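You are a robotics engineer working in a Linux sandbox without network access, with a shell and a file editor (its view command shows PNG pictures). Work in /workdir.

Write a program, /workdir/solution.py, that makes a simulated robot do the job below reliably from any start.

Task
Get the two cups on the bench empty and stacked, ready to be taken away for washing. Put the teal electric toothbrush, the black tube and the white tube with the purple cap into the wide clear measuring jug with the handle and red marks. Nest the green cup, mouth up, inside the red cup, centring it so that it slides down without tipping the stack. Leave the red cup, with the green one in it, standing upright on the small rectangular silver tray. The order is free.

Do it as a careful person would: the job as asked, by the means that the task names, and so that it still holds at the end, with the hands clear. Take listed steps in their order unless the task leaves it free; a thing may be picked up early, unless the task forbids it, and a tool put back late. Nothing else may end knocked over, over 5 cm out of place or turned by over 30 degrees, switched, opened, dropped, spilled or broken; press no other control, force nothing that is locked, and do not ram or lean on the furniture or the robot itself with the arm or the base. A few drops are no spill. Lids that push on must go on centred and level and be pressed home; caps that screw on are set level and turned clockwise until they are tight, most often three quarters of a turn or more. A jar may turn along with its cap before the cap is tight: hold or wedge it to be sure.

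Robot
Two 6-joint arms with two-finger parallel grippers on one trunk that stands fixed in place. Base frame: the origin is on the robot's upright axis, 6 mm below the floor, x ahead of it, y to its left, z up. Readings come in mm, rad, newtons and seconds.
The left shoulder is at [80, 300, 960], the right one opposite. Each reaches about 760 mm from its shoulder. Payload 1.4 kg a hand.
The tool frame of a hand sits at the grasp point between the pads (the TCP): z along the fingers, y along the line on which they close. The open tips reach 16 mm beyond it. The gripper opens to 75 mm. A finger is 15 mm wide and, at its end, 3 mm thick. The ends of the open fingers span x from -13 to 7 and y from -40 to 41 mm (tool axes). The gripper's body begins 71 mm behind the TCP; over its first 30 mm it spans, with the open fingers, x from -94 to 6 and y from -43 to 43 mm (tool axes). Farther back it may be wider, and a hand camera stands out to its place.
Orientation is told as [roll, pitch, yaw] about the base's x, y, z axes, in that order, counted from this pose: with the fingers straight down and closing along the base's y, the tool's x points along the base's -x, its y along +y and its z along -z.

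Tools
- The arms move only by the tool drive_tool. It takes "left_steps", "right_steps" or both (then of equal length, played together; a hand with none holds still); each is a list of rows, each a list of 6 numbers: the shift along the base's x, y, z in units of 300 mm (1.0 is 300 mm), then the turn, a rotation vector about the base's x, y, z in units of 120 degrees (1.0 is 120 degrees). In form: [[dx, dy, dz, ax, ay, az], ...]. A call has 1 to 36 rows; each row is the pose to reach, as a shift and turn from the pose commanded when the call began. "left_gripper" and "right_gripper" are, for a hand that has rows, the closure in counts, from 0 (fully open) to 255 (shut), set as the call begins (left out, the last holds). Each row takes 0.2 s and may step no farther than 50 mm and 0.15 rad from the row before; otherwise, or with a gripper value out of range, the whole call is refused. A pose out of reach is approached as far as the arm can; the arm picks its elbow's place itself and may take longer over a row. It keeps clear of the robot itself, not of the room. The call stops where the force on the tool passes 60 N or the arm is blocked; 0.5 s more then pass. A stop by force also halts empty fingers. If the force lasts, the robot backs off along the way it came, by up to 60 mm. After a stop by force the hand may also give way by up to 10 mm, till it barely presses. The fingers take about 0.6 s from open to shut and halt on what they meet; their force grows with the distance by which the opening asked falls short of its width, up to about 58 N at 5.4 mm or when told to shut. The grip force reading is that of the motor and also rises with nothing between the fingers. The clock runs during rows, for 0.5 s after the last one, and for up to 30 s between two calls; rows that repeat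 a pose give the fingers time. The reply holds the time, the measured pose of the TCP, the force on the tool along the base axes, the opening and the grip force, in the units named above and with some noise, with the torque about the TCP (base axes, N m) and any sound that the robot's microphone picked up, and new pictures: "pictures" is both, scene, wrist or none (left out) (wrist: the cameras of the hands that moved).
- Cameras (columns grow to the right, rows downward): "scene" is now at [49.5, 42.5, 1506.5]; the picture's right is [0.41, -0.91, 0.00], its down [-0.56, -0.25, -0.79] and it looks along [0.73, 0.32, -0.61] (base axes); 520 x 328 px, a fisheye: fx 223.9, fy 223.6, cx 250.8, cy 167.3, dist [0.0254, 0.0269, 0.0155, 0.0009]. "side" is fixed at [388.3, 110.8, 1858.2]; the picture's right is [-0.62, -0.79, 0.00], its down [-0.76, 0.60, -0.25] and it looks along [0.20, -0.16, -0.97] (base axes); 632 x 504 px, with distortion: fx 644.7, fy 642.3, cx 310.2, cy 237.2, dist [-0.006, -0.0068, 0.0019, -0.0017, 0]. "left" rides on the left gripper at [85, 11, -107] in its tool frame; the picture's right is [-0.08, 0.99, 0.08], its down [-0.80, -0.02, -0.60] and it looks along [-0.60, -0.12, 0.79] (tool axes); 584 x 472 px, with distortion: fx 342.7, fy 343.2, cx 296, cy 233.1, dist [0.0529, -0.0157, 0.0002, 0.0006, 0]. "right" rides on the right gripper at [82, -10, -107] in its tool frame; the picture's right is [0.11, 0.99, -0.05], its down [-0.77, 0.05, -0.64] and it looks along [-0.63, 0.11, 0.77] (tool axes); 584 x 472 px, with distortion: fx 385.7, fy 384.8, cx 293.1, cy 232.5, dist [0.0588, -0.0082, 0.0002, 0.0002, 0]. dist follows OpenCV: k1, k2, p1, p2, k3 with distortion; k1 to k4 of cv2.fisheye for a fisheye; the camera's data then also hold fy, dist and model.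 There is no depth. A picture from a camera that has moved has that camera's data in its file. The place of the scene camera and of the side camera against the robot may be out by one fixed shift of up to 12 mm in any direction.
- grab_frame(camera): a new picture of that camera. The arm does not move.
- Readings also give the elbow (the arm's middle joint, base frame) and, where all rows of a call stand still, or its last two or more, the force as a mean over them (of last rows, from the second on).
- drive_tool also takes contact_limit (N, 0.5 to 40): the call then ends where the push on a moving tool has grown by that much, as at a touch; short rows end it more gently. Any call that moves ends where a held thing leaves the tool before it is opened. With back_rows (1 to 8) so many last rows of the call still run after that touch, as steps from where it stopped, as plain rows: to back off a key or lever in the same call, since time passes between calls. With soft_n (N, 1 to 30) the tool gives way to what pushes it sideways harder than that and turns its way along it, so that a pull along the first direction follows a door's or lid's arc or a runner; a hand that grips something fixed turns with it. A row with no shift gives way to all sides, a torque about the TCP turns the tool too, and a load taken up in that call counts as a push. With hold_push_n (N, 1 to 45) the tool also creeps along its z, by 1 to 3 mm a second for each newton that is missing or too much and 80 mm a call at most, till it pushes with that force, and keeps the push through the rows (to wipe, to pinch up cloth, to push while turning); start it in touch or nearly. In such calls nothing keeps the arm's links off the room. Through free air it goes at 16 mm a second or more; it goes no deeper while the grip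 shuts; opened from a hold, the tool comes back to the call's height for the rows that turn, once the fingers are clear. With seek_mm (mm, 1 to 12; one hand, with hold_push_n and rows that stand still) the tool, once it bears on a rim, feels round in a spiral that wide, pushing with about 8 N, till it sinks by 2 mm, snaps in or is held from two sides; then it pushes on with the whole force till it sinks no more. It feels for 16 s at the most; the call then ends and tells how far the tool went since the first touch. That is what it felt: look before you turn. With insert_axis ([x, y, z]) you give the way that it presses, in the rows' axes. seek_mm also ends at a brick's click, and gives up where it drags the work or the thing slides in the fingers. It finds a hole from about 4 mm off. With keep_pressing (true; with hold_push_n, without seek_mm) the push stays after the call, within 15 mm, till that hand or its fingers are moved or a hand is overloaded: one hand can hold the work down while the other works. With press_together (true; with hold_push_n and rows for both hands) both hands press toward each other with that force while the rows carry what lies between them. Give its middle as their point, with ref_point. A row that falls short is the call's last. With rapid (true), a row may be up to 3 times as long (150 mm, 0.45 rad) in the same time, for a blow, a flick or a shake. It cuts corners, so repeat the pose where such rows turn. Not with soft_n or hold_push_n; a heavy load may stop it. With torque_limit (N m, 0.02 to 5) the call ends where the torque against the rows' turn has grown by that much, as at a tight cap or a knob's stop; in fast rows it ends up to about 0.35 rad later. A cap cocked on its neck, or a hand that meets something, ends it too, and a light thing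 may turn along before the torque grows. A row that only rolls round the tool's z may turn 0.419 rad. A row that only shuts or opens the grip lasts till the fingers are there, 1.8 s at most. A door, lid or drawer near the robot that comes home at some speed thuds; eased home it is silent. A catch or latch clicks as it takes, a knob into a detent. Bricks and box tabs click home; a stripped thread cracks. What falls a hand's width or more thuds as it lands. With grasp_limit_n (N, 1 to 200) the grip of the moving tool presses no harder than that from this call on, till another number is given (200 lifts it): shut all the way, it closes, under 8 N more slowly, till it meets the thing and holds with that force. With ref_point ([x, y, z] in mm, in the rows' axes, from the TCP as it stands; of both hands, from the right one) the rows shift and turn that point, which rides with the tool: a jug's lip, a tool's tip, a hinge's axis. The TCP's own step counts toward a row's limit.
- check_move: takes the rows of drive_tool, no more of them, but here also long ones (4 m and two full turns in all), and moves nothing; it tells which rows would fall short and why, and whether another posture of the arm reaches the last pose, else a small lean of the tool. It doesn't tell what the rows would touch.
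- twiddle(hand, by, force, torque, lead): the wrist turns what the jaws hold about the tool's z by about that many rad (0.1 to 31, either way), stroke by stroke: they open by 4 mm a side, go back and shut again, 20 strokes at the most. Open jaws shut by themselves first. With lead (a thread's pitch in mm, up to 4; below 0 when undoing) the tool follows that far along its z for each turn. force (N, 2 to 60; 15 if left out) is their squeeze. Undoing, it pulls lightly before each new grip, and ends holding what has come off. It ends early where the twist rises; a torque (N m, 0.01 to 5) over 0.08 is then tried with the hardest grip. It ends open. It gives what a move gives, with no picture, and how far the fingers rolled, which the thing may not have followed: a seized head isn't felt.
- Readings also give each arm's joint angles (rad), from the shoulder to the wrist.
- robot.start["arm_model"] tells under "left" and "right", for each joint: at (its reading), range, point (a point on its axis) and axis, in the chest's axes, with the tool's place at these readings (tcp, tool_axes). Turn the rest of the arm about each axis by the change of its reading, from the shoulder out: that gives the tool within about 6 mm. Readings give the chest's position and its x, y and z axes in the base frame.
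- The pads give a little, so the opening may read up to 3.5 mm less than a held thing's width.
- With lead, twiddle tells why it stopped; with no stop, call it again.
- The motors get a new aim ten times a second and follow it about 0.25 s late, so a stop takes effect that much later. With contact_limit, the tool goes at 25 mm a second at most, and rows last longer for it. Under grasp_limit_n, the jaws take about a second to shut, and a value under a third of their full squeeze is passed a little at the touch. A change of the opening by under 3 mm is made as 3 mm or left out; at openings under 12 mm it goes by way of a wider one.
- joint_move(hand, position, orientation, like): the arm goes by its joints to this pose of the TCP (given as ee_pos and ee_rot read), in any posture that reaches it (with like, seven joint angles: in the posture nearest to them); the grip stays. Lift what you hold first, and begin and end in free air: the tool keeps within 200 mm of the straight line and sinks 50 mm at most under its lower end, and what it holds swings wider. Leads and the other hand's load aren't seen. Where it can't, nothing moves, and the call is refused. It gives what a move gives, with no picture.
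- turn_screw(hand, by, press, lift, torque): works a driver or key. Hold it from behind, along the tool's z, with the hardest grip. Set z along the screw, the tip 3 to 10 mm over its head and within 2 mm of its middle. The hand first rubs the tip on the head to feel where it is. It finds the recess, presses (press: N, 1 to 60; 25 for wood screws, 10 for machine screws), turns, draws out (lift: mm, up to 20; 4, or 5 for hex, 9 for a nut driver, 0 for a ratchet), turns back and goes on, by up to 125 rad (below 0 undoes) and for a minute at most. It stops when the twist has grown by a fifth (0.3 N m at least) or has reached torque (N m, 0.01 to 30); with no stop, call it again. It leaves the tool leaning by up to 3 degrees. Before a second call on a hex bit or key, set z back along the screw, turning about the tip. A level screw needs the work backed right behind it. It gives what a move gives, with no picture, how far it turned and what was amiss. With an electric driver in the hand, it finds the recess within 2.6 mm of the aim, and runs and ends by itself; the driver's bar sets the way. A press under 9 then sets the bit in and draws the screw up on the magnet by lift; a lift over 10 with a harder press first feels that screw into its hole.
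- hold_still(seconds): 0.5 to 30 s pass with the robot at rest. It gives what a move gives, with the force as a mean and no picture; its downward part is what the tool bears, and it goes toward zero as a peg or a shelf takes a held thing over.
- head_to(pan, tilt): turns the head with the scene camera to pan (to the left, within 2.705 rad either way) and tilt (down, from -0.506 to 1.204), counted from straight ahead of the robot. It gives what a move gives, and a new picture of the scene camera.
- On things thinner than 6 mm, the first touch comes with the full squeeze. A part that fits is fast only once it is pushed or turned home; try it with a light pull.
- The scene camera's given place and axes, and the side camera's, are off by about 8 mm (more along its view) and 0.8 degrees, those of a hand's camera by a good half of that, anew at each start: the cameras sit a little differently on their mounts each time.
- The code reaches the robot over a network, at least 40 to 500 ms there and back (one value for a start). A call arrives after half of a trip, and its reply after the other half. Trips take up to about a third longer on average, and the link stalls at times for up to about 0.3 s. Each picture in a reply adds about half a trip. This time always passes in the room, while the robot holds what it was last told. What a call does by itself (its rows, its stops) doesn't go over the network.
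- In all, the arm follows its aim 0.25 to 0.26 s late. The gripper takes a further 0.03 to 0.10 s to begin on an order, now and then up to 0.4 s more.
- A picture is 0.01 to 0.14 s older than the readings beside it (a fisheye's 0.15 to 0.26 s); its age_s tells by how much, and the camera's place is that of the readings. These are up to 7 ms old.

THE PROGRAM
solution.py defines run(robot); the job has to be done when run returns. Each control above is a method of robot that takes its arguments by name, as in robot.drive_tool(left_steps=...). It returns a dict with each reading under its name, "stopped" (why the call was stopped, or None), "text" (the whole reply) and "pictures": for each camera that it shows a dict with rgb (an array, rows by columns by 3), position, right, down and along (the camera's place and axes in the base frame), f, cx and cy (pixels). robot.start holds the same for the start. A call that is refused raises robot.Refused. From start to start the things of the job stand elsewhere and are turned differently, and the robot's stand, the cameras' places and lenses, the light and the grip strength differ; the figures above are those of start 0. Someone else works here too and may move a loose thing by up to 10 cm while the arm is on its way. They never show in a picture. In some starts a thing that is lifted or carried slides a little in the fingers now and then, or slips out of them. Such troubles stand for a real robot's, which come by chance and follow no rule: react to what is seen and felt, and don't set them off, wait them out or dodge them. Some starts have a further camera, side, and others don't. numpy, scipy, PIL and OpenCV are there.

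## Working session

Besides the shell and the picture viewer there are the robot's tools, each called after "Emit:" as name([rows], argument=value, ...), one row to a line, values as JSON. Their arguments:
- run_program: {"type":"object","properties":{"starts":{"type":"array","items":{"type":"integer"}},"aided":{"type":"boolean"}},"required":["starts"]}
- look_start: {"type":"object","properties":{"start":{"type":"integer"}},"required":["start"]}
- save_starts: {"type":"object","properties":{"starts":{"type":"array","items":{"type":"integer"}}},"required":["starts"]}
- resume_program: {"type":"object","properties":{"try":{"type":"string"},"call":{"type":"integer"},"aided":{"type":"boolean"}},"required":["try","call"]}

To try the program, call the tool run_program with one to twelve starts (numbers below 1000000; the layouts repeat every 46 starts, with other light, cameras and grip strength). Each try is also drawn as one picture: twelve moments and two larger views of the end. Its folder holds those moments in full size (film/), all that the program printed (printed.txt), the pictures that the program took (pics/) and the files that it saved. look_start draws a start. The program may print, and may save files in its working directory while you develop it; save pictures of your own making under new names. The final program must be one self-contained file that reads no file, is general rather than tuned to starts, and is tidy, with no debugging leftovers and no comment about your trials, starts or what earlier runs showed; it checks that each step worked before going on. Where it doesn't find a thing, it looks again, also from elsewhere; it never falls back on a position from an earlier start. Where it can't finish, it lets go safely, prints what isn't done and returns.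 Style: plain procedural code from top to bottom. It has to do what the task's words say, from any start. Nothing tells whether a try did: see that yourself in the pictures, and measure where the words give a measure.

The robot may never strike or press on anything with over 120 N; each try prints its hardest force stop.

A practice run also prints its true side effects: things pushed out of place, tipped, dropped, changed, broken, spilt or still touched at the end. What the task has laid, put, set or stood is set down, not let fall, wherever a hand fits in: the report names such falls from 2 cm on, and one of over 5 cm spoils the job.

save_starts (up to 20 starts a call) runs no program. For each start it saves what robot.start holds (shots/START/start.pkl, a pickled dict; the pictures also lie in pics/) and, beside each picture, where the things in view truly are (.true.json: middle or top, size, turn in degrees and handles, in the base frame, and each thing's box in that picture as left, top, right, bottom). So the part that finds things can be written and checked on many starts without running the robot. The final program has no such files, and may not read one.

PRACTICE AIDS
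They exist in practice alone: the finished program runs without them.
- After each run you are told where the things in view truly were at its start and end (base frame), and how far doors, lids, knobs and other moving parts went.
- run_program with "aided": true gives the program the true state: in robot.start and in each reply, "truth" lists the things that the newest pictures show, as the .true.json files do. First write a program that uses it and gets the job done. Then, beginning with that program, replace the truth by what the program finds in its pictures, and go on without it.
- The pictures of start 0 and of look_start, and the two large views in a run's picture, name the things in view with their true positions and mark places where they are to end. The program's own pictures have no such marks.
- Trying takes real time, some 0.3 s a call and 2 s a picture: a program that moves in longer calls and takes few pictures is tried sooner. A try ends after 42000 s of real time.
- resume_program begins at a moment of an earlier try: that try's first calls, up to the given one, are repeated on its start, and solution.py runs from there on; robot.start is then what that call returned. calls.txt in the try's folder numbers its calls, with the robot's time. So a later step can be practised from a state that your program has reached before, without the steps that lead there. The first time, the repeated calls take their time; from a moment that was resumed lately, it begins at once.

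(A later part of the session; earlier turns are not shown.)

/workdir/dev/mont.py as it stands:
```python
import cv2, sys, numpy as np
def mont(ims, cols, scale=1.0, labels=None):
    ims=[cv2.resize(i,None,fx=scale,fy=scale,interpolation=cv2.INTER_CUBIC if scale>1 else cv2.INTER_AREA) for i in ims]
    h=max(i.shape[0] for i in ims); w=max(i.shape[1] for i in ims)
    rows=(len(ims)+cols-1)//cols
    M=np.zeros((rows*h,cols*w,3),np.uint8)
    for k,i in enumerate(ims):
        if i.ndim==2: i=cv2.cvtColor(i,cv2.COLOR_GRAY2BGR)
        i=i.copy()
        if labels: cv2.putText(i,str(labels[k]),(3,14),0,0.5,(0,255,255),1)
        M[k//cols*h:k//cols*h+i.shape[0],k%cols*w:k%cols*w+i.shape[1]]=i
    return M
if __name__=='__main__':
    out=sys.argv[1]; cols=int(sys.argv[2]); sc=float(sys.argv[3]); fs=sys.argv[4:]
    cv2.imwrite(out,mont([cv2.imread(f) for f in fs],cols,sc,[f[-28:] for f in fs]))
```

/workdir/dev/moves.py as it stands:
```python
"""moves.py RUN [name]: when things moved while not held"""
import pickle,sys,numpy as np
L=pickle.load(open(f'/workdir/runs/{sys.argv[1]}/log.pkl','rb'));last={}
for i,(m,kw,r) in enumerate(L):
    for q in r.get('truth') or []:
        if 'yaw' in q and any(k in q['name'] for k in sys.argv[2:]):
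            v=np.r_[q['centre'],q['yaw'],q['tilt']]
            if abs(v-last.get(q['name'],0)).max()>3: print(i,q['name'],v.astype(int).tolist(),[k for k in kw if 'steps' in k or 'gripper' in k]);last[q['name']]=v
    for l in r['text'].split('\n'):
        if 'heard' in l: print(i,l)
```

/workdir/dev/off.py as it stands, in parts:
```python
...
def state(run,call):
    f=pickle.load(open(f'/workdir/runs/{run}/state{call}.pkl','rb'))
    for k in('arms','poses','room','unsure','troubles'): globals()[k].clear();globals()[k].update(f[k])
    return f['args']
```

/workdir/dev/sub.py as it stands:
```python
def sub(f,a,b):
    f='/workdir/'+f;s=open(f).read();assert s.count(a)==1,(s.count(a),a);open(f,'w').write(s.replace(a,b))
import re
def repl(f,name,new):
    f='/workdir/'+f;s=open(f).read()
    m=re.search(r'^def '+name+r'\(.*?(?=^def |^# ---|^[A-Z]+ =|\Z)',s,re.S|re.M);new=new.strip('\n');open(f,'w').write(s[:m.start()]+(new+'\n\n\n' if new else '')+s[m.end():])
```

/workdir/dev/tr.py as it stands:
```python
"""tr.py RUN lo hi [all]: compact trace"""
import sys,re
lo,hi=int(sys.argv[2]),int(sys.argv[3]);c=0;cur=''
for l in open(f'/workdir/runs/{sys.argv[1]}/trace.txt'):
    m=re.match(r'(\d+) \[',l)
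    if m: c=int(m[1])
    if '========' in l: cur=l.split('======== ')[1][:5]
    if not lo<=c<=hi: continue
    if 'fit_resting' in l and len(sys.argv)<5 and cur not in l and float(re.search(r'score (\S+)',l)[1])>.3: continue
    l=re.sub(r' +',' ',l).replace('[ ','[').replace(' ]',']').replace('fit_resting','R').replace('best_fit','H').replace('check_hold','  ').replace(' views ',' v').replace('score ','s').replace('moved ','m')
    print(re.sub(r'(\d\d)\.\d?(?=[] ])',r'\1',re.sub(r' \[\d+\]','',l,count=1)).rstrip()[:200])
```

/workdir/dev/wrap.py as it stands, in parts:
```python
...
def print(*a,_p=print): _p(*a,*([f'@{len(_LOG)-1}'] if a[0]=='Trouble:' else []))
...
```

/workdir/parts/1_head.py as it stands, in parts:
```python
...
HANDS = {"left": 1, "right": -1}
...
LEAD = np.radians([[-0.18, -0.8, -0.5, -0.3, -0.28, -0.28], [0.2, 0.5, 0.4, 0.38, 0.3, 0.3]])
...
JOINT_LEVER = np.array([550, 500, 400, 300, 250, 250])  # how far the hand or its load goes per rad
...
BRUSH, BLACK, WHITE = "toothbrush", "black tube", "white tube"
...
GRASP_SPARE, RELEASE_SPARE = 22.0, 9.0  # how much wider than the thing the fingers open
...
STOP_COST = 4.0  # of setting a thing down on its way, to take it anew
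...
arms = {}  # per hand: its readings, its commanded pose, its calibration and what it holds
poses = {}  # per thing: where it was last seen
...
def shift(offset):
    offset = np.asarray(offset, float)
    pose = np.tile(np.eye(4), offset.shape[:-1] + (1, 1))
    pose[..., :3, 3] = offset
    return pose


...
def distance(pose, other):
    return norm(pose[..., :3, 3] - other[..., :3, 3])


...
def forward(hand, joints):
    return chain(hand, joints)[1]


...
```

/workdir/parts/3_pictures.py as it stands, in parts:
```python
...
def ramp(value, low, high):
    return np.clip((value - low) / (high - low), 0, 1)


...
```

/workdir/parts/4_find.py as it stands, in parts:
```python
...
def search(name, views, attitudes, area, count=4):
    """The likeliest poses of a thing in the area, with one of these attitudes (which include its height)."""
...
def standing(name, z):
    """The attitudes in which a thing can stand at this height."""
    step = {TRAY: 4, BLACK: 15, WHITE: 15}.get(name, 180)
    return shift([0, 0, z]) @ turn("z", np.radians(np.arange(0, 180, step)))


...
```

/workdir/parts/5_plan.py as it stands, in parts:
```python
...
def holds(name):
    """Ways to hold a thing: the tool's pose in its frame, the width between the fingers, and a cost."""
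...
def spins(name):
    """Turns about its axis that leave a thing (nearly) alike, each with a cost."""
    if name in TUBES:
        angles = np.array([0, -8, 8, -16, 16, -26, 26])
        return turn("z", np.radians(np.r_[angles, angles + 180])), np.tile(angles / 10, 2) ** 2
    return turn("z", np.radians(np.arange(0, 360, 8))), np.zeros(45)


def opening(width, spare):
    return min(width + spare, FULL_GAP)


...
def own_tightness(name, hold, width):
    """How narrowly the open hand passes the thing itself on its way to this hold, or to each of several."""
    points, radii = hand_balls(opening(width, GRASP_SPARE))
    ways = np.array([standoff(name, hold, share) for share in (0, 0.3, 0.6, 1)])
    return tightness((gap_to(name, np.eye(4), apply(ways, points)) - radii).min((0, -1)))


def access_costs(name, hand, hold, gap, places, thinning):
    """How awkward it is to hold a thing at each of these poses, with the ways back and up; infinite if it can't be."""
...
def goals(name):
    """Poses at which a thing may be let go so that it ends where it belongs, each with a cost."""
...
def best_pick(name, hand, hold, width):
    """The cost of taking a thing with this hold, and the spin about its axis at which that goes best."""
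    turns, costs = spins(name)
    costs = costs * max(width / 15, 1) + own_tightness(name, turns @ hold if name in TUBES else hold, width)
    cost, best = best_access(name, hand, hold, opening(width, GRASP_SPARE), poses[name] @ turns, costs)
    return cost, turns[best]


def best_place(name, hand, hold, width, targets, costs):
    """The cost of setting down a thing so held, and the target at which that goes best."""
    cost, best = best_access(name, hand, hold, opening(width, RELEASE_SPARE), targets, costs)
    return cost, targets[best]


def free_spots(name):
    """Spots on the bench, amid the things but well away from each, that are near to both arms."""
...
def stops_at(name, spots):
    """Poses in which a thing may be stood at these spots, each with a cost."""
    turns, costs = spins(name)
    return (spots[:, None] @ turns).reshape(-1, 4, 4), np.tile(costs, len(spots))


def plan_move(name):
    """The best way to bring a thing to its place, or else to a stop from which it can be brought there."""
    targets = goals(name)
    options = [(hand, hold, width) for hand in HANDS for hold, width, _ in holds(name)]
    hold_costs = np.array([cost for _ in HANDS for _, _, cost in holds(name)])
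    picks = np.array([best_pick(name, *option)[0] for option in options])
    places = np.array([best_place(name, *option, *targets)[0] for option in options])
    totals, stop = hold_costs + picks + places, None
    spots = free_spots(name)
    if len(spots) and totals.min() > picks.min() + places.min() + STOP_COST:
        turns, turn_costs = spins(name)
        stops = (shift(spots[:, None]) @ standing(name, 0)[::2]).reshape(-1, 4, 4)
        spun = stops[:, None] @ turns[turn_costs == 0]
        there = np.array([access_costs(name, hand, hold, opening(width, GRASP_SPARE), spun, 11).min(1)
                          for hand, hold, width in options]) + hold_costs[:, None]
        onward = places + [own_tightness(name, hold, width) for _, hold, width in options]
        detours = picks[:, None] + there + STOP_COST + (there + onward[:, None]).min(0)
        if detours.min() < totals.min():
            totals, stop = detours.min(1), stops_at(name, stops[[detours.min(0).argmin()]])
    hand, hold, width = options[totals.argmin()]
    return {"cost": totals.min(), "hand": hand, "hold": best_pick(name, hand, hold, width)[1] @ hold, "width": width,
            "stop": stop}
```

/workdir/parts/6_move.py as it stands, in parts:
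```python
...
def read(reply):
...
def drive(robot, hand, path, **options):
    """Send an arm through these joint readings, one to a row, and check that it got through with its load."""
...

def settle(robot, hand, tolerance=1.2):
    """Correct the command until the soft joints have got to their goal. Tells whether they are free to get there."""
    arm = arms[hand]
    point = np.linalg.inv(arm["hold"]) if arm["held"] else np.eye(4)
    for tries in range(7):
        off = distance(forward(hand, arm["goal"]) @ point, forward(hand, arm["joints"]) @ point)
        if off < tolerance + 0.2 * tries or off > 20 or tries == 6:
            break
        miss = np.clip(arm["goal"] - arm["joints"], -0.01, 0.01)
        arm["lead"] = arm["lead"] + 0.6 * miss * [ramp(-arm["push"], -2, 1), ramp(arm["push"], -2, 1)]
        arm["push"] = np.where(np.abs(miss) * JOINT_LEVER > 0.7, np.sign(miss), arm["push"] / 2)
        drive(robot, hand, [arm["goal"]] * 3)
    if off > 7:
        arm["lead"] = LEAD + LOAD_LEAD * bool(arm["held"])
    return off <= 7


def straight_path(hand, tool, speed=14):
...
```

```bash
cd /workdir && python3 dev/tr.py 034_start52 138 170 | cut -c1-150; python3 dev/moves.py 034_start52 face; echo; python3 dev/tr.py 034_start61 54 200 | grep -v "^54 R" | cut -c1-135; python3 dev/moves.py 034_start61 gel | head -16 | cut -c1-50 | paste - -
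```

```text
140 H tooth [598 -270 933] tilt 0.8 err [1.4 -2.1 2.3] ttilt 1 s0.27 m1.7 v2
140    False gap 6.8 hold [-1.9 -1.6 162] h55 p86
142 set_fingers right 16 -> 15 F 0.1
146 R tooth [600 -271 923] tilt 0.0 err [1. -2.2 0.5] ttilt 0 s0.58 m2.1 v2
146 plan_move ======== black tube right cost 17 width 55 [704 -35 995] h6 p85 stop None
153 R black [700 -36 916] tilt 0.0 err [-0.9 -2.2 1.] ttilt 0 dyaw 1 s0.68 m0.9 v3
158 R black [699 -36 916] tilt 0.0 err [-1.6 -2.5 1.] ttilt 0 dyaw -1 s0.61 m0.8 v2
161 set_fingers right 0 -> 54 F 16.2
162 settle right miss [0.6 0.3 -2.] [0.2 -0.2 0.4] lead [0. -0.5 -0.3 -1.1 0. 0.] F [-3.5, -2.3, -2.5]
164 H black [699 -36 1022] tilt 0.5 err [-0.5 -2. 0.5] ttilt 0 dyaw 0 s0.71 m0.5 v2
164    False gap 52 hold [3.2 -3.3 174] h-74 p85
168 STOP stopped in row 13 (right hand): the held thing left the tool; the commanded pose is now the measured one ['left_ft_force: [-0.4, 0.2, -0.6]',
Trouble: the black tube slipped out of the fingers @168
169 set_fingers right 44 -> 44 F 0.1
0 face wash tube [701, -36, 918, 80, 0] []
162 face wash tube [700, -36, 1025, 76, 0] ['right_steps']
167 face wash tube [659, -243, 1099, 109, 3] ['right_steps']
168 face wash tube [844, -340, 834, -37, 94] ['right_steps']
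168 heard: thud

54 calibrate 3441
54 H red c [655 -5.2 871] tilt 0.0 err [0.2 -0.2 -4.1] ttilt 0 s0.48 m44 v20
54 survey bench 824 gauge [0.4 -0.1 -3.8]
54 plan_move ======== white tube right cost 18 width 27 [596 -145 905] h2 p55 stop [595 -145]
55 set_fingers right 49 -> 48 F 0.0
57 R white [595 -146 888] tilt 0.0 err [-1.4 -1. 2.] ttilt 0 dyaw -0 s0.48 m1.5 v1
63 R white [595 -146 888] tilt 0.0 err [-0.7 -1.2 2.2] ttilt 0 dyaw 1 s0.49 m1.1 v3
66 R white [595 -146 889] tilt 0.0 err [-0.7 -1.3 3.] ttilt 0 dyaw 2 s0.40 m0.8 v2
70 set_fingers right 0 -> 22 F 10.7
71 STOP stopped in row 6 (right hand): the held thing left the tool; the commanded pose is now the measured one ['left_ft_force: [1.4, 
Trouble: the white tube slipped out of the fingers @71
72 set_fingers right 20 -> 19 F 0.0
85 R white [606 -148 887] tilt 0.0 err [-0.5 -0.5 1.6] ttilt 0 dyaw 1 s0.59 m2.1 v6
85 plan_move ======== white tube right cost 18 width 27 [606 -148 904] h4 p60 stop [595 -145]
86 set_fingers right 49 -> 49 F 0.0
94 R white [607 -148 888] tilt 0.0 err [-0.3 -0.7 2.1] ttilt 0 dyaw 3 s0.47 m0.6 v3
97 R white [608 -148 888] tilt 0.0 err [0.6 -0.7 2.4] ttilt 0 dyaw 3 s0.37 m0.9 v2
100 set_fingers right 0 -> 22 F 12.7
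101 STOP stopped in row 7 (right hand): the held thing left the tool; the commanded pose is now the measured one ['left_ft_force: [-0.1
Trouble: the white tube slipped out of the fingers @101
102 set_fingers right 18 -> 18 F 0.1
115 R white [618 -144 888] tilt 0.0 err [0.4 -0.9 1.8] ttilt 0 dyaw 1 s0.58 m2.1 v6
115 plan_move ======== white tube right cost 18 width 27 [618 -144 905] h3 p60 stop [595 -145]
116 set_fingers right 49 -> 48 F 0.0
118 R white [618 -145 888] tilt 0.0 err [0. -1.9 1.8] ttilt 0 dyaw 3 s0.54 m1.0 v1
124 R white [618 -145 888] tilt 0.0 err [0.4 -2.1 2.2] ttilt 0 dyaw 3 s0.48 m1.2 v3
128 R white [618 -144 888] tilt 0.0 err [0.4 -1.8 2.6] ttilt 0 dyaw 3 s0.39 m0.5 v2
131 set_fingers right 0 -> 22 F 12.9
133 settle right miss [0.7 0.6 2.5] [0. -0.2 0.1] lead [0. -0.4 -0.3 -0.9 -0. 0.1] F [1.3, 0.2, 1.4]
135 H white [620 -142 919] tilt 0.1 err [-0.3 0.6 2.1] ttilt 0 dyaw 0 s0.43 m0.5 v2
135    False gap 22 hold [-0.8 0.6 80] h0 p60
138 travel right miss [3. 1.1 5.3] [0.7 -0.9 0.2] lead [0. -0.4 -0.3 -0.9 -0. 0.1] F [-3.4, -3.7, -1.0]
142 H white [597 -144 923] tilt 1.5 err [-0.6 -1.9 2.4] ttilt 1 dyaw 5 s0.44 m2.1 v3
142    True gap 22 hold [0.2 0.3 80] h-3 p61
144 glide right miss [2.6 1.3 8.3] [0.7 -1. 0.] lead [0. -0.4 -0.3 -0.9 -0. 0.1] F [-2.8, -1.8, 0.9]
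148 H white [593 -142 905] tilt 1.3 err [-0.8 -1. 3.3] ttilt 1 dyaw 3 s0.34 m5.2 v2
148    True gap 20 hold [2.1 -0.4 85] h-1 p60
152 H white [593 -143 907] tilt 0.6 err [-0.4 -1.8 2.7] ttilt 0 dyaw 1 s0.39 m0.9 v2
152    False gap 20 hold [2.1 -0.4 85] h-1 p60
156 H white [595 -143 906] tilt 0.1 err [-1.3 -1. 2.9] ttilt 0 dyaw 1 s0.40 m0.8 v2
156    False gap 20 hold [2.1 -0.4 85] h-1 p60
159 H white [595 -142 893] tilt 0.3 err [-0.6 -1.1 2.2] ttilt 0 dyaw 2 s0.37 m0.8 v2
159    False gap 20 hold [2.1 -0.4 85] h-1 p60
160 glide right miss [3.9 1.3 4.4] [0.2 -1. -0.1] lead [0. -0. -0.3 -0.3 -0. 0.] F [2.2, 1.5, 2.4]
161 set_fingers right 29 -> 29 F 0.1
165 R white [596 -143 888] tilt 0.0 err [-2.1 -1.4 2.3] ttilt 0 dyaw 3 s0.50 m4.1 v2
165 plan_move ======== white tube right cost 18 width 27 [596 -143 905] h-21 p55 stop [595 -145]
166 set_fingers right 49 -> 49 F 0.1
168 R white [596 -143 888] tilt 0.0 err [-1.7 -1.4 2.1] ttilt 0 dyaw 3 s0.47 m0.5 v1
173 R white [597 -144 888] tilt 0.0 err [-0.8 -2.2 2.4] ttilt 0 dyaw 1 s0.46 m1.5 v3
176 R white [597 -144 889] tilt 0.0 err [-1.1 -2.1 3.3] ttilt 0 dyaw 1 s0.44 m0.9 v2
179 set_fingers right 0 -> 22 F 12.8
181 settle right miss [2. 1.2 4.] [0.3 -0.7 -0.] lead [0. -0.4 -0.4 -0.9 0. -0.] F [-3.0, -2.1, -1.5]
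183 H white [598 -142 920] tilt 0.3 err [-0.6 -1.8 1.8] ttilt 0 dyaw 2 s0.46 m0.7 v2
183    False gap 22 hold [0.2 1.3 80] h0 p55
186 travel right miss [2.3 1.1 6.1] [0.9 -0.7 0.3] lead [0. -0.4 -0.4 -0.9 0. -0.] F [-4.8, -3.7, -1.5]
190 H white [598 -143 923] tilt 0.9 err [-1.2 -1.6 2.2] ttilt 1 dyaw 0 s0.46 m1.4 v3
190    True gap 22 hold [0.2 0.1 81] h1 p56
199 H white [596 -145 910] tilt 0.2 err [-1.1 -1.6 2.8] ttilt 1 dyaw -1 s0.42 m0.9 v2
199    False gap 22 hold [0.2 0.1 81] h1 p56
0 hair gel tube [596, -145, 890, 2, 0] []	71 hair gel tube [607, -144, 891, 3, 4] ['right_st
73 hair gel tube [607, -148, 890, 3, 0] ['right_st	101 hair gel tube [618, -144, 891, 2, 1] ['right_s
132 hair gel tube [621, -143, 923, 2, 1] ['right_s	138 hair gel tube [598, -142, 925, -32, 1] ['right
143 hair gel tube [595, -139, 916, -26, 2] ['right	145 hair gel tube [595, -141, 906, -26, 1] ['right
149 hair gel tube [595, -141, 910, -25, 0] ['right	157 hair gel tube [596, -141, 895, -25, 0] ['right
160 hair gel tube [600, -141, 891, -25, 1] ['right	180 hair gel tube [600, -140, 921, -24, 1] ['right
186 hair gel tube [599, -142, 925, -31, 1] ['right	191 hair gel tube [598, -143, 921, -31, 1] ['right
192 hair gel tube [598, -144, 914, -30, 2] ['right	200 hair gel tube [596, -144, 907, -30, 1] ['right
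```

```bash
cd /workdir && cat dev/stopat.py | head -30; timeout 500 python3 dev/stopat.py 034_start61 165 plan_move; cat > /tmp/t4.py <<'E'
exec(open('/workdir/dev/off.py').read())
state('034_start61',165);name=WHITE
targets = goals(name)
options = [(hand, hold, width) for hand in HANDS for hold, width, _ in holds(name)]
hold_costs = np.array([cost for _ in HANDS for _, _, cost in holds(name)])
picks = np.array([best_pick(name, *option)[0] for option in options])
places = np.array([best_place(name, *option, *targets)[0] for option in options])
spots = free_spots(name);turns, turn_costs = spins(name)
stops = (shift(spots[:, None]) @ standing(name, 0)[::2]).reshape(-1, 4, 4)
spun = stops[:, None] @ turns[turn_costs == 0]
onward = places + [own_tightness(name, hold, width) for _, hold, width in options]
print(spots[:,:2].tolist(),'direct',(hold_costs+picks+places).min())
for th in(11,1):
    t0=time.time()
    there = np.array([access_costs(name, hand, hold, opening(width, GRASP_SPARE), spun, th).min(1) for hand, hold, width in options]) + hold_costs[:, None]
    detours = picks[:, None] + there + STOP_COST + (there + onward[:, None]).min(0)
    print(th,time.time()-t0,[(stops[k,:2,3].tolist(),k%6*30,round(detours.min(0)[k],1)) for k in map(int,np.argsort(detours.min(0))[:5])])
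E
python3 /tmp/t4.py
```

```text
"""exec after setting RUN, CALL, FUNC: replays the run's own program until FUNC is called at/after CALL; pickles the state"""
import sys,pickle,glob
RUN,CALL,FUNC=sys.argv[1],int(sys.argv[2]),sys.argv[3]
path=glob.glob(f'/workdir/runs/{RUN}')[0];_REPLAY=1
exec(compile(open(path+'/solution.py').read(),'solution.py','exec'))
LOG=pickle.load(open(path+'/log.pkl','rb'))
def _dec(r): return {**r,'pictures':{c:{**p,'rgb':cv2.imdecode(p['rgb'],-1)} for c,p in r['pictures'].items()}}
class Fake:
    Refused=KeyError
    def __init__(s): s.i=0;s.start=_dec(LOG[0][2])
    def __getattr__(s,n):
        def call(**kw):
            s.i+=1;assert LOG[s.i][0]==n,(s.i,n);return _dec(LOG[s.i][2])
        return call
_orig=globals()[FUNC]
def _g(*a,**k):
    if len(_LOG)-1>=CALL:
        pickle.dump(dict(arms=arms,poses=poses,room=room,unsure=unsure,troubles=troubles,args=[x for x in a if not isinstance(x,_Robot)],truth=_T),open(f'{path}/state{CALL}.pkl','wb'));raise SystemExit
    return _orig(*a,**k)
globals()[FUNC]=_g
run(Fake())
54 [17] calibrate 3441
54 [28] best_fit red c [655.2  -5.2 871.9] tilt 0.0 err [ 0.2 -0.2 -4.1] ttilt 0 score 0.48 moved 44.7 views 20
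54 [31] fit_resting red c [655.4  -4.9 871.4] tilt 0.0 err [ 0.4  0.1 -4.6] ttilt 0 score 0.47 moved 2.1 views 20
54 [33] fit_resting green [544.3 -25.4 868.1] tilt 0.0 err [ 0.3 -0.4 -2.9] ttilt 0 score 0.39 moved 3.4 views 20
54 [35] fit_resting black [655.5  -4.8 926. ] tilt 0.0 err [ 0.5  0.2 -2. ] ttilt 0 dyaw 1 score 0.67 moved 8.1 views 20
54 [37] fit_resting tooth [544.1 -25.  933.9] tilt 0.0 err [ 0.1  0.  -2.1] ttilt 0 score 0.65 moved 1.4 views 20
54 [40] fit_resting white [ 596.3 -145.5  888.3] tilt 0.0 err [ 0.3 -0.5 -1.7] ttilt 0 dyaw -0 score 0.63 moved 1.7 views 20
54 [42] fit_resting jug [ 663.9 -253.9  898.7] tilt 0.0 err [ 0.8 -0.7 -1.3] ttilt 0 score 0.43 moved 4.5 views 20
54 [44] fit_resting tray [624.1 295.7 831.9] tilt 0.0 err [-0.9 -2.3 -4.1] ttilt 0 score 0.65 moved 9.1 views 20
54 [44] survey bench 824.4 gauge [ 0.4 -0.1 -3.8]
54 [71] plan_move ======== white tube right cost 18.2 width 27 [ 596.3 -145.5  905.3] h2 p55 stop [ 595. -145.]
55 [71] set_fingers right 49 -> 48.9 F 0.0
57 [71] fit_resting white [ 595.  -146.1  888.2] tilt 0.0 err [-1.4 -1.   2. ] ttilt 0 dyaw -0 score 0.48 moved 1.5 views 1
63 [71] fit_resting red c [654.3  -6.5 872.5] tilt 0.0 err [-1.1 -1.4  0.2] ttilt 0 score 0.60 moved 2.2 views 3
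63 [71] fit_resting green [542.6 -23.5 869.3] tilt 0.0 err [-1.8  1.6  2. ] ttilt 0 score 0.34 moved 2.8 views 3
63 [71] fit_resting black [656.8  -5.6 924.6] tilt 0.0 err [ 1.5 -0.4  0.4] ttilt 0 dyaw 3 score 0.59 moved 2.0 views 3
63 [72] fit_resting tooth [542.7 -24.4 934. ] tilt 0.0 err [-1.7  0.7  1.8] ttilt 0 score 0.56 moved 1.5 views 3
63 [72] fit_resting white [ 595.7 -146.4  888.4] tilt 0.0 err [-0.7 -1.2  2.2] ttilt 0 dyaw 2 score 0.49 moved 1.1 views 3
63 [72] fit_resting jug [ 663.5 -254.5  900.8] tilt 0.0 err [ 0.1 -1.3  4.6] ttilt 0 score 0.41 moved 2.3 views 3
66 [72] fit_resting red c [655.5  -6.  872.8] tilt 0.0 err [ 0.1 -0.9  0.6] ttilt 0 score 0.60 moved 1.8 views 2
66 [72] fit_resting black [655.2  -5.  925.7] tilt 0.0 err [-0.1  0.1  1.5] ttilt 0 dyaw -3 score 0.53 moved 0.4 views 2
66 [72] fit_resting white [ 595.8 -146.4  889. ] tilt 0.0 err [-0.5 -1.3  2.8] ttilt 0 dyaw 2 score 0.40 moved 0.6 views 2
66 [72] fit_resting jug [ 666.8 -255.7  901.7] tilt 0.0 err [ 3.4 -2.5  5.4] ttilt 0 score 0.46 moved 4.6 views 2
70 [72] set_fingers right 0 -> 22.3 F 10.7
71 STOP stopped in row 6 (right hand): the held thing left the tool; the commanded pose is now the measured one ['left_ft_force: [1.4, 0.8, 0.6]', 'left_grip_force: 0.1', 'right_ft_force: [-2.3, -1.1, -0.5]', 'right_grip_force: 16.0']
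Trouble: the white tube slipped out of the fingers @71
72 [72] set_fingers right 20 -> 19.3 F 0.0
85 [73] fit_resting red c [654.9  -5.4 872.2] tilt 0.0 err [-0.5 -0.3 -0. ] ttilt 0 score 0.61 moved 1.1 views 6
85 [73] fit_resting green [543.6 -24.  867.8] tilt 0.0 err [-0.8  1.2  0.5] ttilt 0 score 0.40 moved 1.6 views 6
85 [73] fit_resting black [656.   -4.8 925.8] tilt 0.0 err [0.6 0.3 1.6] ttilt 0 dyaw 1 score 0.66 moved 0.5 views 6
85 [73] fit_resting tooth [543.5 -24.1 934.1] tilt 0.0 err [-0.9  1.   1.9] ttilt 0 score 0.60 moved 1.0 views 6
85 [73] fit_resting jug [ 661.9 -253.6  899. ] tilt 0.0 err [-1.6 -0.3  2.7] ttilt 0 score 0.51 moved 2.0 views 6
85 [73] fit_resting tray [626.  295.6 831.8] tilt 0.0 err [ 0.6 -2.3 -0.4] ttilt 0 score 0.54 moved 1.9 views 6
85 [74] fit_resting white [ 606.9 -148.7  887.9] tilt 0.0 err [-0.5 -0.5  1.6] ttilt 0 dyaw 1 score 0.59 moved 2.0 views 6
85 [101] plan_move ======== white tube right cost 18.3 width 27 [ 606.9 -148.7  904.9] h4 p60 stop [ 595. -145.]
86 [101] set_fingers right 49 -> 49.6 F 0.0
88 [101] fit_resting jug [ 662.  -253.7  898.5] tilt 0.0 err [-1.4 -0.4  2.2] ttilt 0 score 0.44 moved 1.9 views 1
94 [102] fit_resting red c [655.3  -5.1 872.7] tilt 0.0 err [-0.1  0.   0.4] ttilt 0 score 0.64 moved 1.3 views 3
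94 [102] fit_resting green [543.1 -23.1 868.3] tilt 0.0 err [-1.3  2.1  1. ] ttilt 0 score 0.35 moved 2.6 views 3
94 [102] fit_resting black [655.8  -4.2 927. ] tilt 0.0 err [0.4 1.  2.8] ttilt 0 dyaw -1 score 0.60 moved 1.3 views 3
94 [102] fit_resting tooth [543.2 -23.3 934. ] tilt 0.0 err [-1.1  1.8  1.8] ttilt 0 score 0.51 moved 1.9 views 3
94 [102] fit_resting white [ 607.1 -148.8  888.4] tilt 0.0 err [-0.3 -0.7  2.1] ttilt 0 dyaw 4 score 0.47 moved 0.6 views 3
94 [102] fit_resting jug [ 661.8 -253.6  900.4] tilt 0.0 err [-1.7 -0.3  4.2] ttilt 0 score 0.41 moved 2.7 views 3
97 [102] fit_resting red c [657.   -5.2 873.2] tilt 0.0 err [ 1.6 -0.1  0.9] ttilt 0 score 0.64 moved 2.4 views 2
97 [102] fit_resting black [658.6  -3.5 927.4] tilt 0.0 err [3.2 1.6 3.1] ttilt 0 dyaw 2 score 0.54 moved 3.6 views 2
97 [102] fit_resting white [ 608.1 -148.8  888.7] tilt 0.0 err [ 0.7 -0.7  2.5] ttilt 0 dyaw 3 score 0.37 moved 1.1 views 2
97 [102] fit_resting jug [ 661.5 -252.9  900.7] tilt 0.0 err [-1.9  0.4  4.4] ttilt 0 score 0.46 moved 3.2 views 2
100 [102] set_fingers right 0 -> 22.1 F 12.7
101 STOP stopped in row 7 (right hand): the held thing left the tool; the commanded pose is now the measured one ['left_ft_force: [-0.1, 0.2, 0.0]', 'left_grip_force: 0.2', 'right_ft_force: [0.1, 0.1, 1.4]', 'right_grip_force: 17.5']
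Trouble: the white tube slipped out of the fingers @101
102 [102] set_fingers right 18 -> 18.1 F 0.1
115 [103] fit_resting red c [655.8  -4.5 872.2] tilt 0.0 err [ 0.4  0.7 -0. ] ttilt 0 score 0.64 moved 1.0 views 6
115 [103] fit_resting green [543.5 -23.1 867.9] tilt 0.0 err [-0.9  2.   0.6] ttilt 0 score 0.42 moved 2.4 views 6
115 [103] fit_resting black [655.7  -4.9 925.7] tilt 0.0 err [0.3 0.3 1.5] ttilt 0 dyaw 0 score 0.63 moved 0.3 views 6
115 [103] fit_resting tooth [543.4 -23.3 933.5] tilt 0.0 err [-1.   1.9  1.3] ttilt 0 score 0.57 moved 1.9 views 6
115 [103] fit_resting jug [ 661.6 -252.8  897.3] tilt 0.0 err [-1.8  0.5  1.1] ttilt 0 score 0.46 moved 2.9 views 6
115 [103] fit_resting tray [626.3 294.7 832.1] tilt 0.0 err [ 0.9 -3.1 -0.2] ttilt 0 score 0.45 moved 2.4 views 6
115 [104] fit_resting white [ 618.8 -144.1  888. ] tilt 0.0 err [ 0.4 -0.9  1.8] ttilt 0 dyaw 1 score 0.58 moved 2.2 views 6
115 [132] plan_move ======== white tube right cost 18.5 width 27 [ 618.8 -144.1  905. ] h3 p60 stop [ 595. -145.]
116 [132] set_fingers right 49 -> 48.7 F 0.0
118 [132] fit_resting white [ 618.4 -145.   888. ] tilt 0.0 err [ 0.1 -1.9  1.8] ttilt 0 dyaw 3 score 0.54 moved 1.0 views 1
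124 [132] fit_resting red c [655.4  -5.2 872.6] tilt 0.0 err [ 0.  -0.1  0.4] ttilt 0 score 0.57 moved 1.3 views 3
124 [132] fit_resting green [541.7 -23.9 869.7] tilt 0.0 err [-2.7  1.2  2.4] ttilt 0 score 0.37 moved 3.4 views 3
124 [132] fit_resting black [656.8  -4.8 926.8] tilt 0.0 err [1.5 0.3 2.6] ttilt 0 dyaw 1 score 0.49 moved 1.6 views 3
124 [132] fit_resting tooth [543.5 -24.5 934.4] tilt 0.0 err [-0.9  0.7  2.2] ttilt 0 score 0.49 moved 0.9 views 3
124 [133] fit_resting white [ 618.8 -145.2  888.4] tilt 0.0 err [ 0.4 -2.1  2.2] ttilt 0 dyaw 3 score 0.48 moved 1.2 views 3
124 [133] fit_resting jug [ 664.4 -255.   900.8] tilt 0.0 err [ 1.  -1.8  4.6] ttilt 0 score 0.49 moved 2.5 views 3
128 [133] fit_resting red c [655.3  -5.7 872.9] tilt 0.0 err [-0.1 -0.5  0.7] ttilt 0 score 0.53 moved 1.7 views 2
128 [133] fit_resting white [ 618.8 -144.9  888.8] tilt 0.0 err [ 0.4 -1.8  2.6] ttilt 0 dyaw 2 score 0.39 moved 0.5 views 2
128 [133] fit_resting jug [ 661.9 -255.   900.2] tilt 0.0 err [-1.5 -1.7  4. ] ttilt 0 score 0.42 moved 2.7 views 2
131 [133] set_fingers right 0 -> 22.5 F 12.9
133 [133] settle right miss [0.7 0.6 2.5] [ 0.  -0.2  0.1] lead [ 0.  -0.4 -0.3 -0.9 -0.   0.1] F [1.3, 0.2, 1.4]
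135 [133] best_fit white [ 620.1 -142.5  919.4] tilt 0.1 err [-0.3  0.6  2.1] ttilt 0 dyaw 0 score 0.43 moved 0.5 views 2
135 [133] check_hold False gap 22.5 hold [-0.8  0.6 80.5] h0 p60
138 [134] travel right miss [3.  1.1 5.3] [ 0.7 -0.9  0.2] lead [ 0.  -0.4 -0.3 -0.9 -0.   0.1] F [-3.4, -3.7, -1.0]
142 [134] best_fit white [ 597.8 -144.   923.6] tilt 1.5 err [-0.6 -1.9  2.4] ttilt 1 dyaw 5 score 0.44 moved 2.1 views 3
142 [134] check_hold True gap 22.5 hold [ 0.2  0.3 80. ] h-3 p61
142 [134] fit_resting red c [653.5  -4.6 872.4] tilt 0.0 err [-1.8  0.6  0.1] ttilt 0 score 0.58 moved 2.1 views 3
142 [134] fit_resting green [543.  -24.5 868.9] tilt 0.0 err [-1.4  0.6  1.6] ttilt 0 score 0.39 moved 1.8 views 3
142 [134] fit_resting black [654.4  -4.5 926.6] tilt 0.0 err [-1.   0.6  2.4] ttilt 0 dyaw 0 score 0.45 moved 1.3 views 3
142 [135] fit_resting tooth [543.  -25.  933.8] tilt 0.0 err [-1.4  0.2  1.6] ttilt 0 score 0.62 moved 1.1 views 3
142 [135] fit_resting jug [ 661.5 -254.   900.1] tilt 0.0 err [-1.9 -0.8  3.9] ttilt 0 score 0.45 moved 2.8 views 3
144 [135] glide right miss [2.6 1.3 8.3] [ 0.7 -1.  -0. ] lead [ 0.  -0.4 -0.3 -0.9 -0.   0.1] F [-2.8, -1.8, 0.9]
148 [135] best_fit white [ 594.1 -142.3  905.1] tilt 1.2 err [-0.3 -1.1  2.8] ttilt 1 dyaw 1 score 0.34 moved 5.6 views 2
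148 [135] check_hold True gap 20.4 hold [ 1.6 -0.4 85.6] h1 p60
148 [135] fit_resting jug [ 661.8 -254.8  900.6] tilt 0.0 err [-1.6 -1.5  4.3] ttilt 0 score 0.45 moved 2.9 views 2
CRASH d))) for hand in hands] |                             ~~~~^^^^^^^^^^^^^ |   File "solution.py", line 1256, in snap |     return make_view(hand, robot.grab_frame(camera=hand)["pictures"][hand]) |                            ~~~~~~~~~~~~~~~~^^^^^^^^^^^^^ |   File "solution.py", line 1683, in call |     r=(_inject(s.r,kw) if n=='drive_tool' and '_REPLAY' not in globals() else None) or getattr(s.r,n)(**kw);_keep(n,kw,r) |                                                                                        ~~~~~~~~~~~~~~^^^^^^ |   File "/workdir/dev/stopat.py", line 13, in call |     s.i+=1;assert LOG[s.i][0]==n,(s.i,n);return _dec(LOG[s.i][2]) |                   ^^^^^^^^^^^^^^ | AssertionError: (150, 'grab_frame') | 
Traceback (most recent call last):
  File "/tmp/t4.py", line 2, in <module>
    state('034_start61',165);name=WHITE
    ~~~~~^^^^^^^^^^^^^^^^^^^
  File "<string>", line 68, in state
FileNotFoundError: [Errno 2] No such file or directory: '/workdir/runs/034_start61/state165.pkl'
```

```bash
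cd /workdir && timeout 500 python3 dev/stopat.py 034_start61 54 plan_move >/dev/null; sed -i "s/state('034_start61',165)/state('034_start61',54)/" /tmp/t4.py; python3 /tmp/t4.py 2>&1 | cut -c1-400
```

```text
[[570.0, 55.0], [570.0, 80.0], [595.0, 55.0], [570.0, 105.0], [595.0, 80.0], [595.0, -95.0], [570.0, 130.0], [595.0, 105.0], [620.0, 80.0], [595.0, -120.0], [570.0, 155.0], [620.0, -95.0], [595.0, 130.0], [620.0, 105.0], [595.0, -145.0], [645.0, 80.0], [620.0, -120.0], [570.0, 180.0], [595.0, 155.0], [645.0, -95.0], [620.0, 130.0], [645.0, 105.0], [595.0, -170.0], [620.0, -145.0]] direct 34.355617
11 0.8186051845550537 [([595.0, -145.0], 150, np.float64(18.2)), ([595.0, -145.0], 60, np.float64(19.2)), ([595.0, -120.0], 150, np.float64(19.8)), ([595.0, -170.0], 60, np.float64(21.2)), ([570.0, 80.0], 120, np.float64(21.9))]
1 5.503756761550903 [([595.0, -145.0], 60, np.float64(21.3)), ([570.0, 80.0], 120, np.float64(23.0)), ([570.0, 105.0], 120, np.float64(24.0)), ([570.0, 130.0], 120, np.float64(24.9)), ([595.0, 105.0], 120, np.float64(25.7))]
```

```bash
cd /workdir && cat > /tmp/e.py <<'E'
import sys; sys.path.insert(0,'/workdir/dev')
from sub import *
repl('parts/5_plan.py','plan_move','''def plan_move(name):
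    """The best way to bring a thing to its place, or else to a stop from which it can be brought there."""
    targets = goals(name)
    options = [(hand, hold, width) for hand in HANDS for hold, width, _ in holds(name)]
    hold_costs = np.array([cost for _ in HANDS for _, _, cost in holds(name)])
    picks = np.array([best_pick(name, *option)[0] for option in options])
    places = np.array([best_place(name, *option, *targets)[0] for option in options])
    totals, stop = hold_costs + picks + places, None
    stops = (shift(free_spots(name)[:, None]) @ standing(name, 0)[::2]).reshape(-1, 4, 4)
    stops = stops[distance(stops, poses[name]) > 15]
    if len(stops) and totals.min() > picks.min() + places.min() + STOP_COST:
        turns, turn_costs = spins(name)
        onward = places + [own_tightness(name, hold, width) for _, hold, width in options]
        for thinning in (11, 1):  # roughly for all stops, then exactly for the better ones
            spun = stops[:, None] @ turns[turn_costs == 0]
            there = np.array([access_costs(name, hand, hold, opening(width, GRASP_SPARE), spun, thinning).min(1)
                              for hand, hold, width in options]) + hold_costs[:, None]
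            detours = picks[:, None] + there + STOP_COST + (there + onward[:, None]).min(0)
            stops = stops[np.argsort(detours.min(0))[:1 + len(stops) // 3]]
        if detours.min() < totals.min():
            totals, stop = detours.min(1), stops_at(name, stops[:1])
    hand, hold, width = options[totals.argmin()]
    return {"cost": totals.min(), "hand": hand, "hold": best_pick(name, hand, hold, width)[1] @ hold, "width": width,
            "stop": stop}
''')
E
python3 /tmp/e.py; python3 dev/tr.py 034_start60 308 320 | cut -c1-140; python3 dev/moves.py 034_start60 "red cup" | tail -3; echo 64; python3 dev/tr.py 034_start64 226 238 | cut -c1-140;  python3 dev/moves.py 034_start64 jug; echo 59; python3 dev/moves.py 034_start59 jug gel| tail -9; grep "====" runs/034_start59/trace.txt | cut -c1-120 | head -4; echo 54;  python3 dev/moves.py 034_start54 electric gel| tail -4; grep "====" runs/034_start54/trace.txt | cut -c1-120 | head -5
```

```text
309 H green [604 204 937] tilt 1.4 err [4.8 0.4 2.1] ttilt 1 s0.36 m5.0 v2
309    False gap 5.1 hold [-31 -12 85] h-53 p44
310 glide left miss [3.8 -2.6 7.] [-0.6 -1.2 -0.2] lead [0. -0.7 -0.4 -1.6 0.1 0.1] F [1.4, -0.2, 2.4]
316 settle left miss [4.3 -1.4 6.] [-0.4 -1.5 -0.2] lead [0. -0.5 -0.3 -1.1 0. 0.] F [-1.9, 0.0, 2.6]
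318 H green [606 203 885] tilt 0.8 err [-0.8 1.4 2.7] ttilt 2 s0.44 m1.9 v2
318    False gap 5.1 hold [-31 -12 85] h-53 p44
Trouble: the green cup doesn't go in @319
242 red cup [600, 205, 864, 138, 2] ['left_steps']
244 red cup [600, 206, 863, 143, 0] ['left_steps']
310 red cup [604, 205, 863, 143, 0] ['left_steps']
64
228 travel right miss [0.2 -0.4 -18] [-0.4 3.2 -0.2] lead [0. -0.5 -0.3 -1.1 0. 0.] F [2.4, 1.4, -1.8]
232 H black [586 -130 1060] tilt 20 err [2.4 -0.1 -2.7] ttilt 21 dyaw -3 s0.58 m61 v3
232    True gap 14 hold [-8.1 -0.9 163] h-177 p62
233 travel right miss [-2.6 -0.1 -12] [-0.8 2.1 -0.1] lead [0. -0.5 -0.3 -1.1 0. 0.] F [-5.8, -1.9, -8.0]
234 glide right miss [-2.5 -0.8 -17] [-0.9 2.7 -0.3] lead [0. -0.5 -0.3 -1.1 0. 0.] F [-0.7, -0.9, -4.8]
234 settle right miss [-2.5 -0.8 -17] [-0.9 2.7 -0.3] lead [0. -0.5 -0.3 -1.1 0. 0.] F [-0.7, -0.9, -4.8]
236 H black [575 -149 1058] tilt 3.5 err [1.4 -0.7 -1.6] ttilt 3 dyaw -2 s0.53 m1.9 v2
236    False gap 14 hold [-8.1 -0.9 163] h-177 p62
237 glide right miss [-1.8 -1.2 -11] [-1. 2. -0.3] lead [0. -0.5 -0.3 -1.1 0. 0.] F [-6.3, -1.5, -6.9]
Trouble: the black tube doesn't go in @237
0 measuring jug [589, -158, 896, 151, 0] []
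59
89 hair gel tube [593, -311, 994, 89, 11] ['right_steps']
92 hair gel tube [604, -312, 910, 88, 1] ['right_steps']
96 hair gel tube [606, -313, 902, 88, 1] ['right_steps']
97 hair gel tube [601, -316, 895, 87, 1] ['right_steps', 'right_gripper']
98 hair gel tube [570, -315, 959, 87, 1] ['right_steps']
99 hair gel tube [569, -326, 959, 87, 1] ['right_steps', 'right_gripper']
109 hair gel tube [600, -310, 887, 141, 45] ['right_steps']
182 hair gel tube [607, -308, 889, 143, 42] ['right_steps']
229 hair gel tube [609, -310, 890, 139, 41] ['right_steps']
54 [53] plan_move ======== white tube right cost 8.8 width 47 [ 516.5 -138.4  941.8] h-1 p45 stop None
144 [72] plan_move ======== toothbrush right cost 2.6 width 8 [569.7 -49.7 992.3] h8 p85 stop None
190 [77] plan_move ======== black tube right cost 7.6 width 55 [ 707.2 -124.8 1003.3] h-8 p85 stop None
238 [80] plan_move ======== red cup right cost 9.4 width 7 [ 705.  -159.4  911.3] h1 p60 stop None
54
194 electric toothbrush [578, -217, 941, 20, 0] ['right_steps']
197 electric toothbrush [577, -217, 933, 20, 0] ['right_steps']
295 electric toothbrush [627, -219, 925, -3, 32] ['right_steps']
295 hair gel tube [633, -237, 894, 58, 15] ['right_steps']
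54 [55] plan_move ======== white tube right cost 17.8 width 20 [560.8 -79.2 923.9] h6 p60 stop [545. -95.]
106 [82] plan_move ======== white tube right cost 9.8 width 47 [544.2 -91.8 939.6] h57 p40 stop None
158 [88] plan_move ======== toothbrush right cost 2.6 width 8 [542.   -5.  991.8] h48 p85 stop None
202 [92] plan_move ======== black tube left cost 12.5 width 55 [ 663.9   -9.7 1003.3] h-13 p80 stop [545.  80.]
251 [97] plan_move ======== black tube right cost 4.1 width 53 [551.4  80.2 979.1] h0 p85 stop None
```

```bash
cd /workdir && python3 dev/tr.py 034_start64 208 227 | cut -c1-140|tail -7; python3 dev/tr.py 034_start64 238 262 | grep miss | cut -c1-120; python3 dev/moves.py 034_start64 face | tail -16 | head -5|cut -c1-50; python3 dev/tr.py 034_start59 94 146 | cut -c1-130; cat > dev/sag.py <<'E'
import re,glob,sys,collections
S=collections.defaultdict(list)
for p in sorted(sum((glob.glob(f'/workdir/runs/{a}*/trace.txt') for a in sys.argv[1:]),[])):
    for l in open(p):
        if '========' in l: cur=l.split('======== ')[1][:5];S[cur+' n'].append(0)
        m=re.search(r'travel \w+ miss \[(.*?)\]',l)
        if m: S[cur].append(round(float(m[1].split()[2])))
for k,v in S.items(): print(k,len(v) if k.endswith(' n') else sorted(v))
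E
python3 dev/sag.py 030 033 034
```

```text
214 R black [622 -22 915] tilt 0.0 err [1.1 -1.2 -0.8] ttilt 0 dyaw -2 s0.58 m1.9 v3
217 R black [621 -22 914] tilt 0.0 err [0.7 -0.6 -1.6] ttilt 0 dyaw -2 s0.52 m1.0 v2
221 set_fingers right 0 -> 14 F 16.2
222 glide right miss [-1.6 -1.2 -21] [-2.2 2.6 0.1] lead [0. -0.5 -0.3 -1.1 0. 0.] F [0.2, 0.3, -6.1]
222 settle right miss [-1.6 -1.2 -21] [-2.2 2.6 0.1] lead [0. -0.5 -0.3 -1.1 0. 0.] F [0.2, 0.3, -6.1]
224 H black [614 -26 924] tilt 4.3 err [-0.8 -0.8 1.7] ttilt 4 dyaw -2 s0.48 m2.5 v2
224    False gap 14 hold [-4.2 -1.6 158] h-180 p85
240 travel right miss [-2.1 -0.3 -15] [-1. 2.9 0.1] lead [0. -0.5 -0.3 -1.1 0. 0.] F [7.0, 1.7, 2.1]
246 travel right miss [-2.7 -1.7 -16] [-0.8 2.9 -0.4] lead [0. -0.5 -0.3 -1.1 0. 0.] F [6.8, 0.4, 1.5]
247 glide right miss [-2.4 -0.9 -16] [-0.9 3.1 -0.4] lead [0. -0.5 -0.3 -1.1 0. 0.] F [7.5, 1.7, 1.5]
228 face wash tube [587, -131, 1066, -130, 21] ['r
233 face wash tube [578, -149, 1077, -145, 2] ['ri
234 face wash tube [577, -149, 1063, -145, 3] ['ri
237 face wash tube [573, -153, 1078, -146, 5] ['ri
240 face wash tube [577, -147, 1072, -145, 3] ['ri
95 H white [603 -312 908] tilt 1.3 err [-1.6 1.2 5.1] ttilt 1 dyaw -1 s0.37 m3.2 v2
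95    False gap 44 hold [0.1 -1.6 116] h-86 p46
97 set_fingers right 54 -> 53 F 0.1
101 R white [605 -313 894] tilt 0.0 err [35 13 -60] ttilt 1 dyaw 1 s0.03 m1.4 v2
112 R white [789 -197 882] tilt 0.0 err [188 114 -0.7] ttilt 45 dyaw -49 s0.16 m47 v6
112 R white [760 -212 888] tilt 28 err [159 99 4.9] ttilt 45 dyaw -11 s0.14 m20 v6
112 R white [789 -342 842] tilt 87 err [188 -30 -40] ttilt 45 dyaw 42 s0.19 m15 v6
144 R white [770 -206 884] tilt 0.0 err [170 105 1.4] ttilt 45 dyaw -58 s0.14 m29 v17
144 R white [601 -311 883] tilt 44 err [0.7 0.5 0.3] ttilt 45 dyaw -1 s0.54 m184 v17
144 plan_move ======== toothbrush right cost 2.6 width 8 [569 -49 992] h8 p85 stop None
145 set_fingers right 30 -> 29 F 0.0
white n 54
tooth n 32
black n 51
red c n 44
green n 39
white [-7, -7, -6, 5, 5, 5, 6, 6, 6, 6, 6, 6, 7, 7]
black [-18, -17, -16, -14, -13, -12, -10, -9, -7, -7, -7, 6, 6]
red c [-21, -15, -13, -11, -11, -11, -11, -11, -10, -8, -7, -6, -6, -6, -4, -3, 6, 6, 6, 6, 6, 6, 6, 6, 7, 7, 7, 7, 7, 7, 9, 10]
green [-9, -7, -7, -7, -7, -6, -6, -6]
tooth [7]
```

```bash
cd /workdir && cat > /tmp/e.py <<'E'
import sys; sys.path.insert(0,'/workdir/dev')
from sub import *
repl('parts/6_move.py','settle','''def settle(robot, hand, tolerance=1.2):
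    """Correct the command until the soft joints have got to their goal. Tells whether they are free to get there."""
    arm = arms[hand]
    point, lead = np.linalg.inv(arm["hold"]) if arm["held"] else np.eye(4), arm["lead"]
    for tries in range(8):
        wanted, reached = forward(hand, arm["goal"]), forward(hand, arm["joints"])
        off, sags = distance(wanted @ point, reached @ point), reached[2, 3] < wanted[2, 3] - 3
        if off < tolerance + 0.2 * tries or off > (50 if sags else 20) or tries == 7:
            break
        miss = np.clip(arm["goal"] - arm["joints"], -0.01 * (1 + sags), 0.01 * (1 + sags))
        arm["lead"] = arm["lead"] + 0.6 * miss * [ramp(-arm["push"], -2, 1), ramp(arm["push"], -2, 1)]
        arm["push"] = np.where(np.abs(miss) * JOINT_LEVER > 0.7, np.sign(miss), arm["push"] / 2)
        drive(robot, hand, [arm["goal"]] * 3)
    if off > 7 and not sags:
        arm["lead"] = 0.7 * lead + 0.3 * LEAD
    return off <= 7
''')
E
python3 /tmp/e.py; sed -n '96,100p' runs/034_start59/calls.txt | cut -c1-150; cat > solution.py <<'E'
import numpy as np
def run(robot):
    def go(tag,*pts,n=4,**k):
        rows=[];last=np.zeros(6)
        for p in pts:
            p=np.r_[p,np.zeros(6-len(p))];rows+=list(np.linspace(last,p,n+1)[1:]);last=p
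        rows+=[last]*2
        r=robot.drive_tool(right_steps=(np.array(rows)/([300]*3+[120]*3)).tolist(),**k)
        print(tag,np.round(r['right_ee_pos']).astype(int),r['right_finger_gap'],[(t['centre'],t['tilt']) for t in r['truth'] if 'gel' in t['name']])
    go('up',[0,0,22])
    go('shake z',[0,0,15],[0,0,-10],[0,0,15],[0,0,-10],[0,0,0],n=1)
    go('shake pitch',*[[0,0,0,0,8,0],[0,0,0,0,-8,0]]*2,[0,0,0],n=1,rapid=True)
    go('press',[0,0,-32]);go('up',[0,0,32])
    go('press2',[0,0,-42]);go('up',[0,0,42])
    go('shake roll',*[[0,0,0,6,0,-6],[0,0,0,-6,0,6]]*2,[0,0,0],n=1,rapid=True)
    go('back',[-35,0,20]);go('back',[-30,0,20])
E
```

```text
96 333.1 s drive_tool
97 335.3 s drive_tool
98 338.6 s drive_tool
99 341.0 s drive_tool
100 341.3 s grab_frame
```

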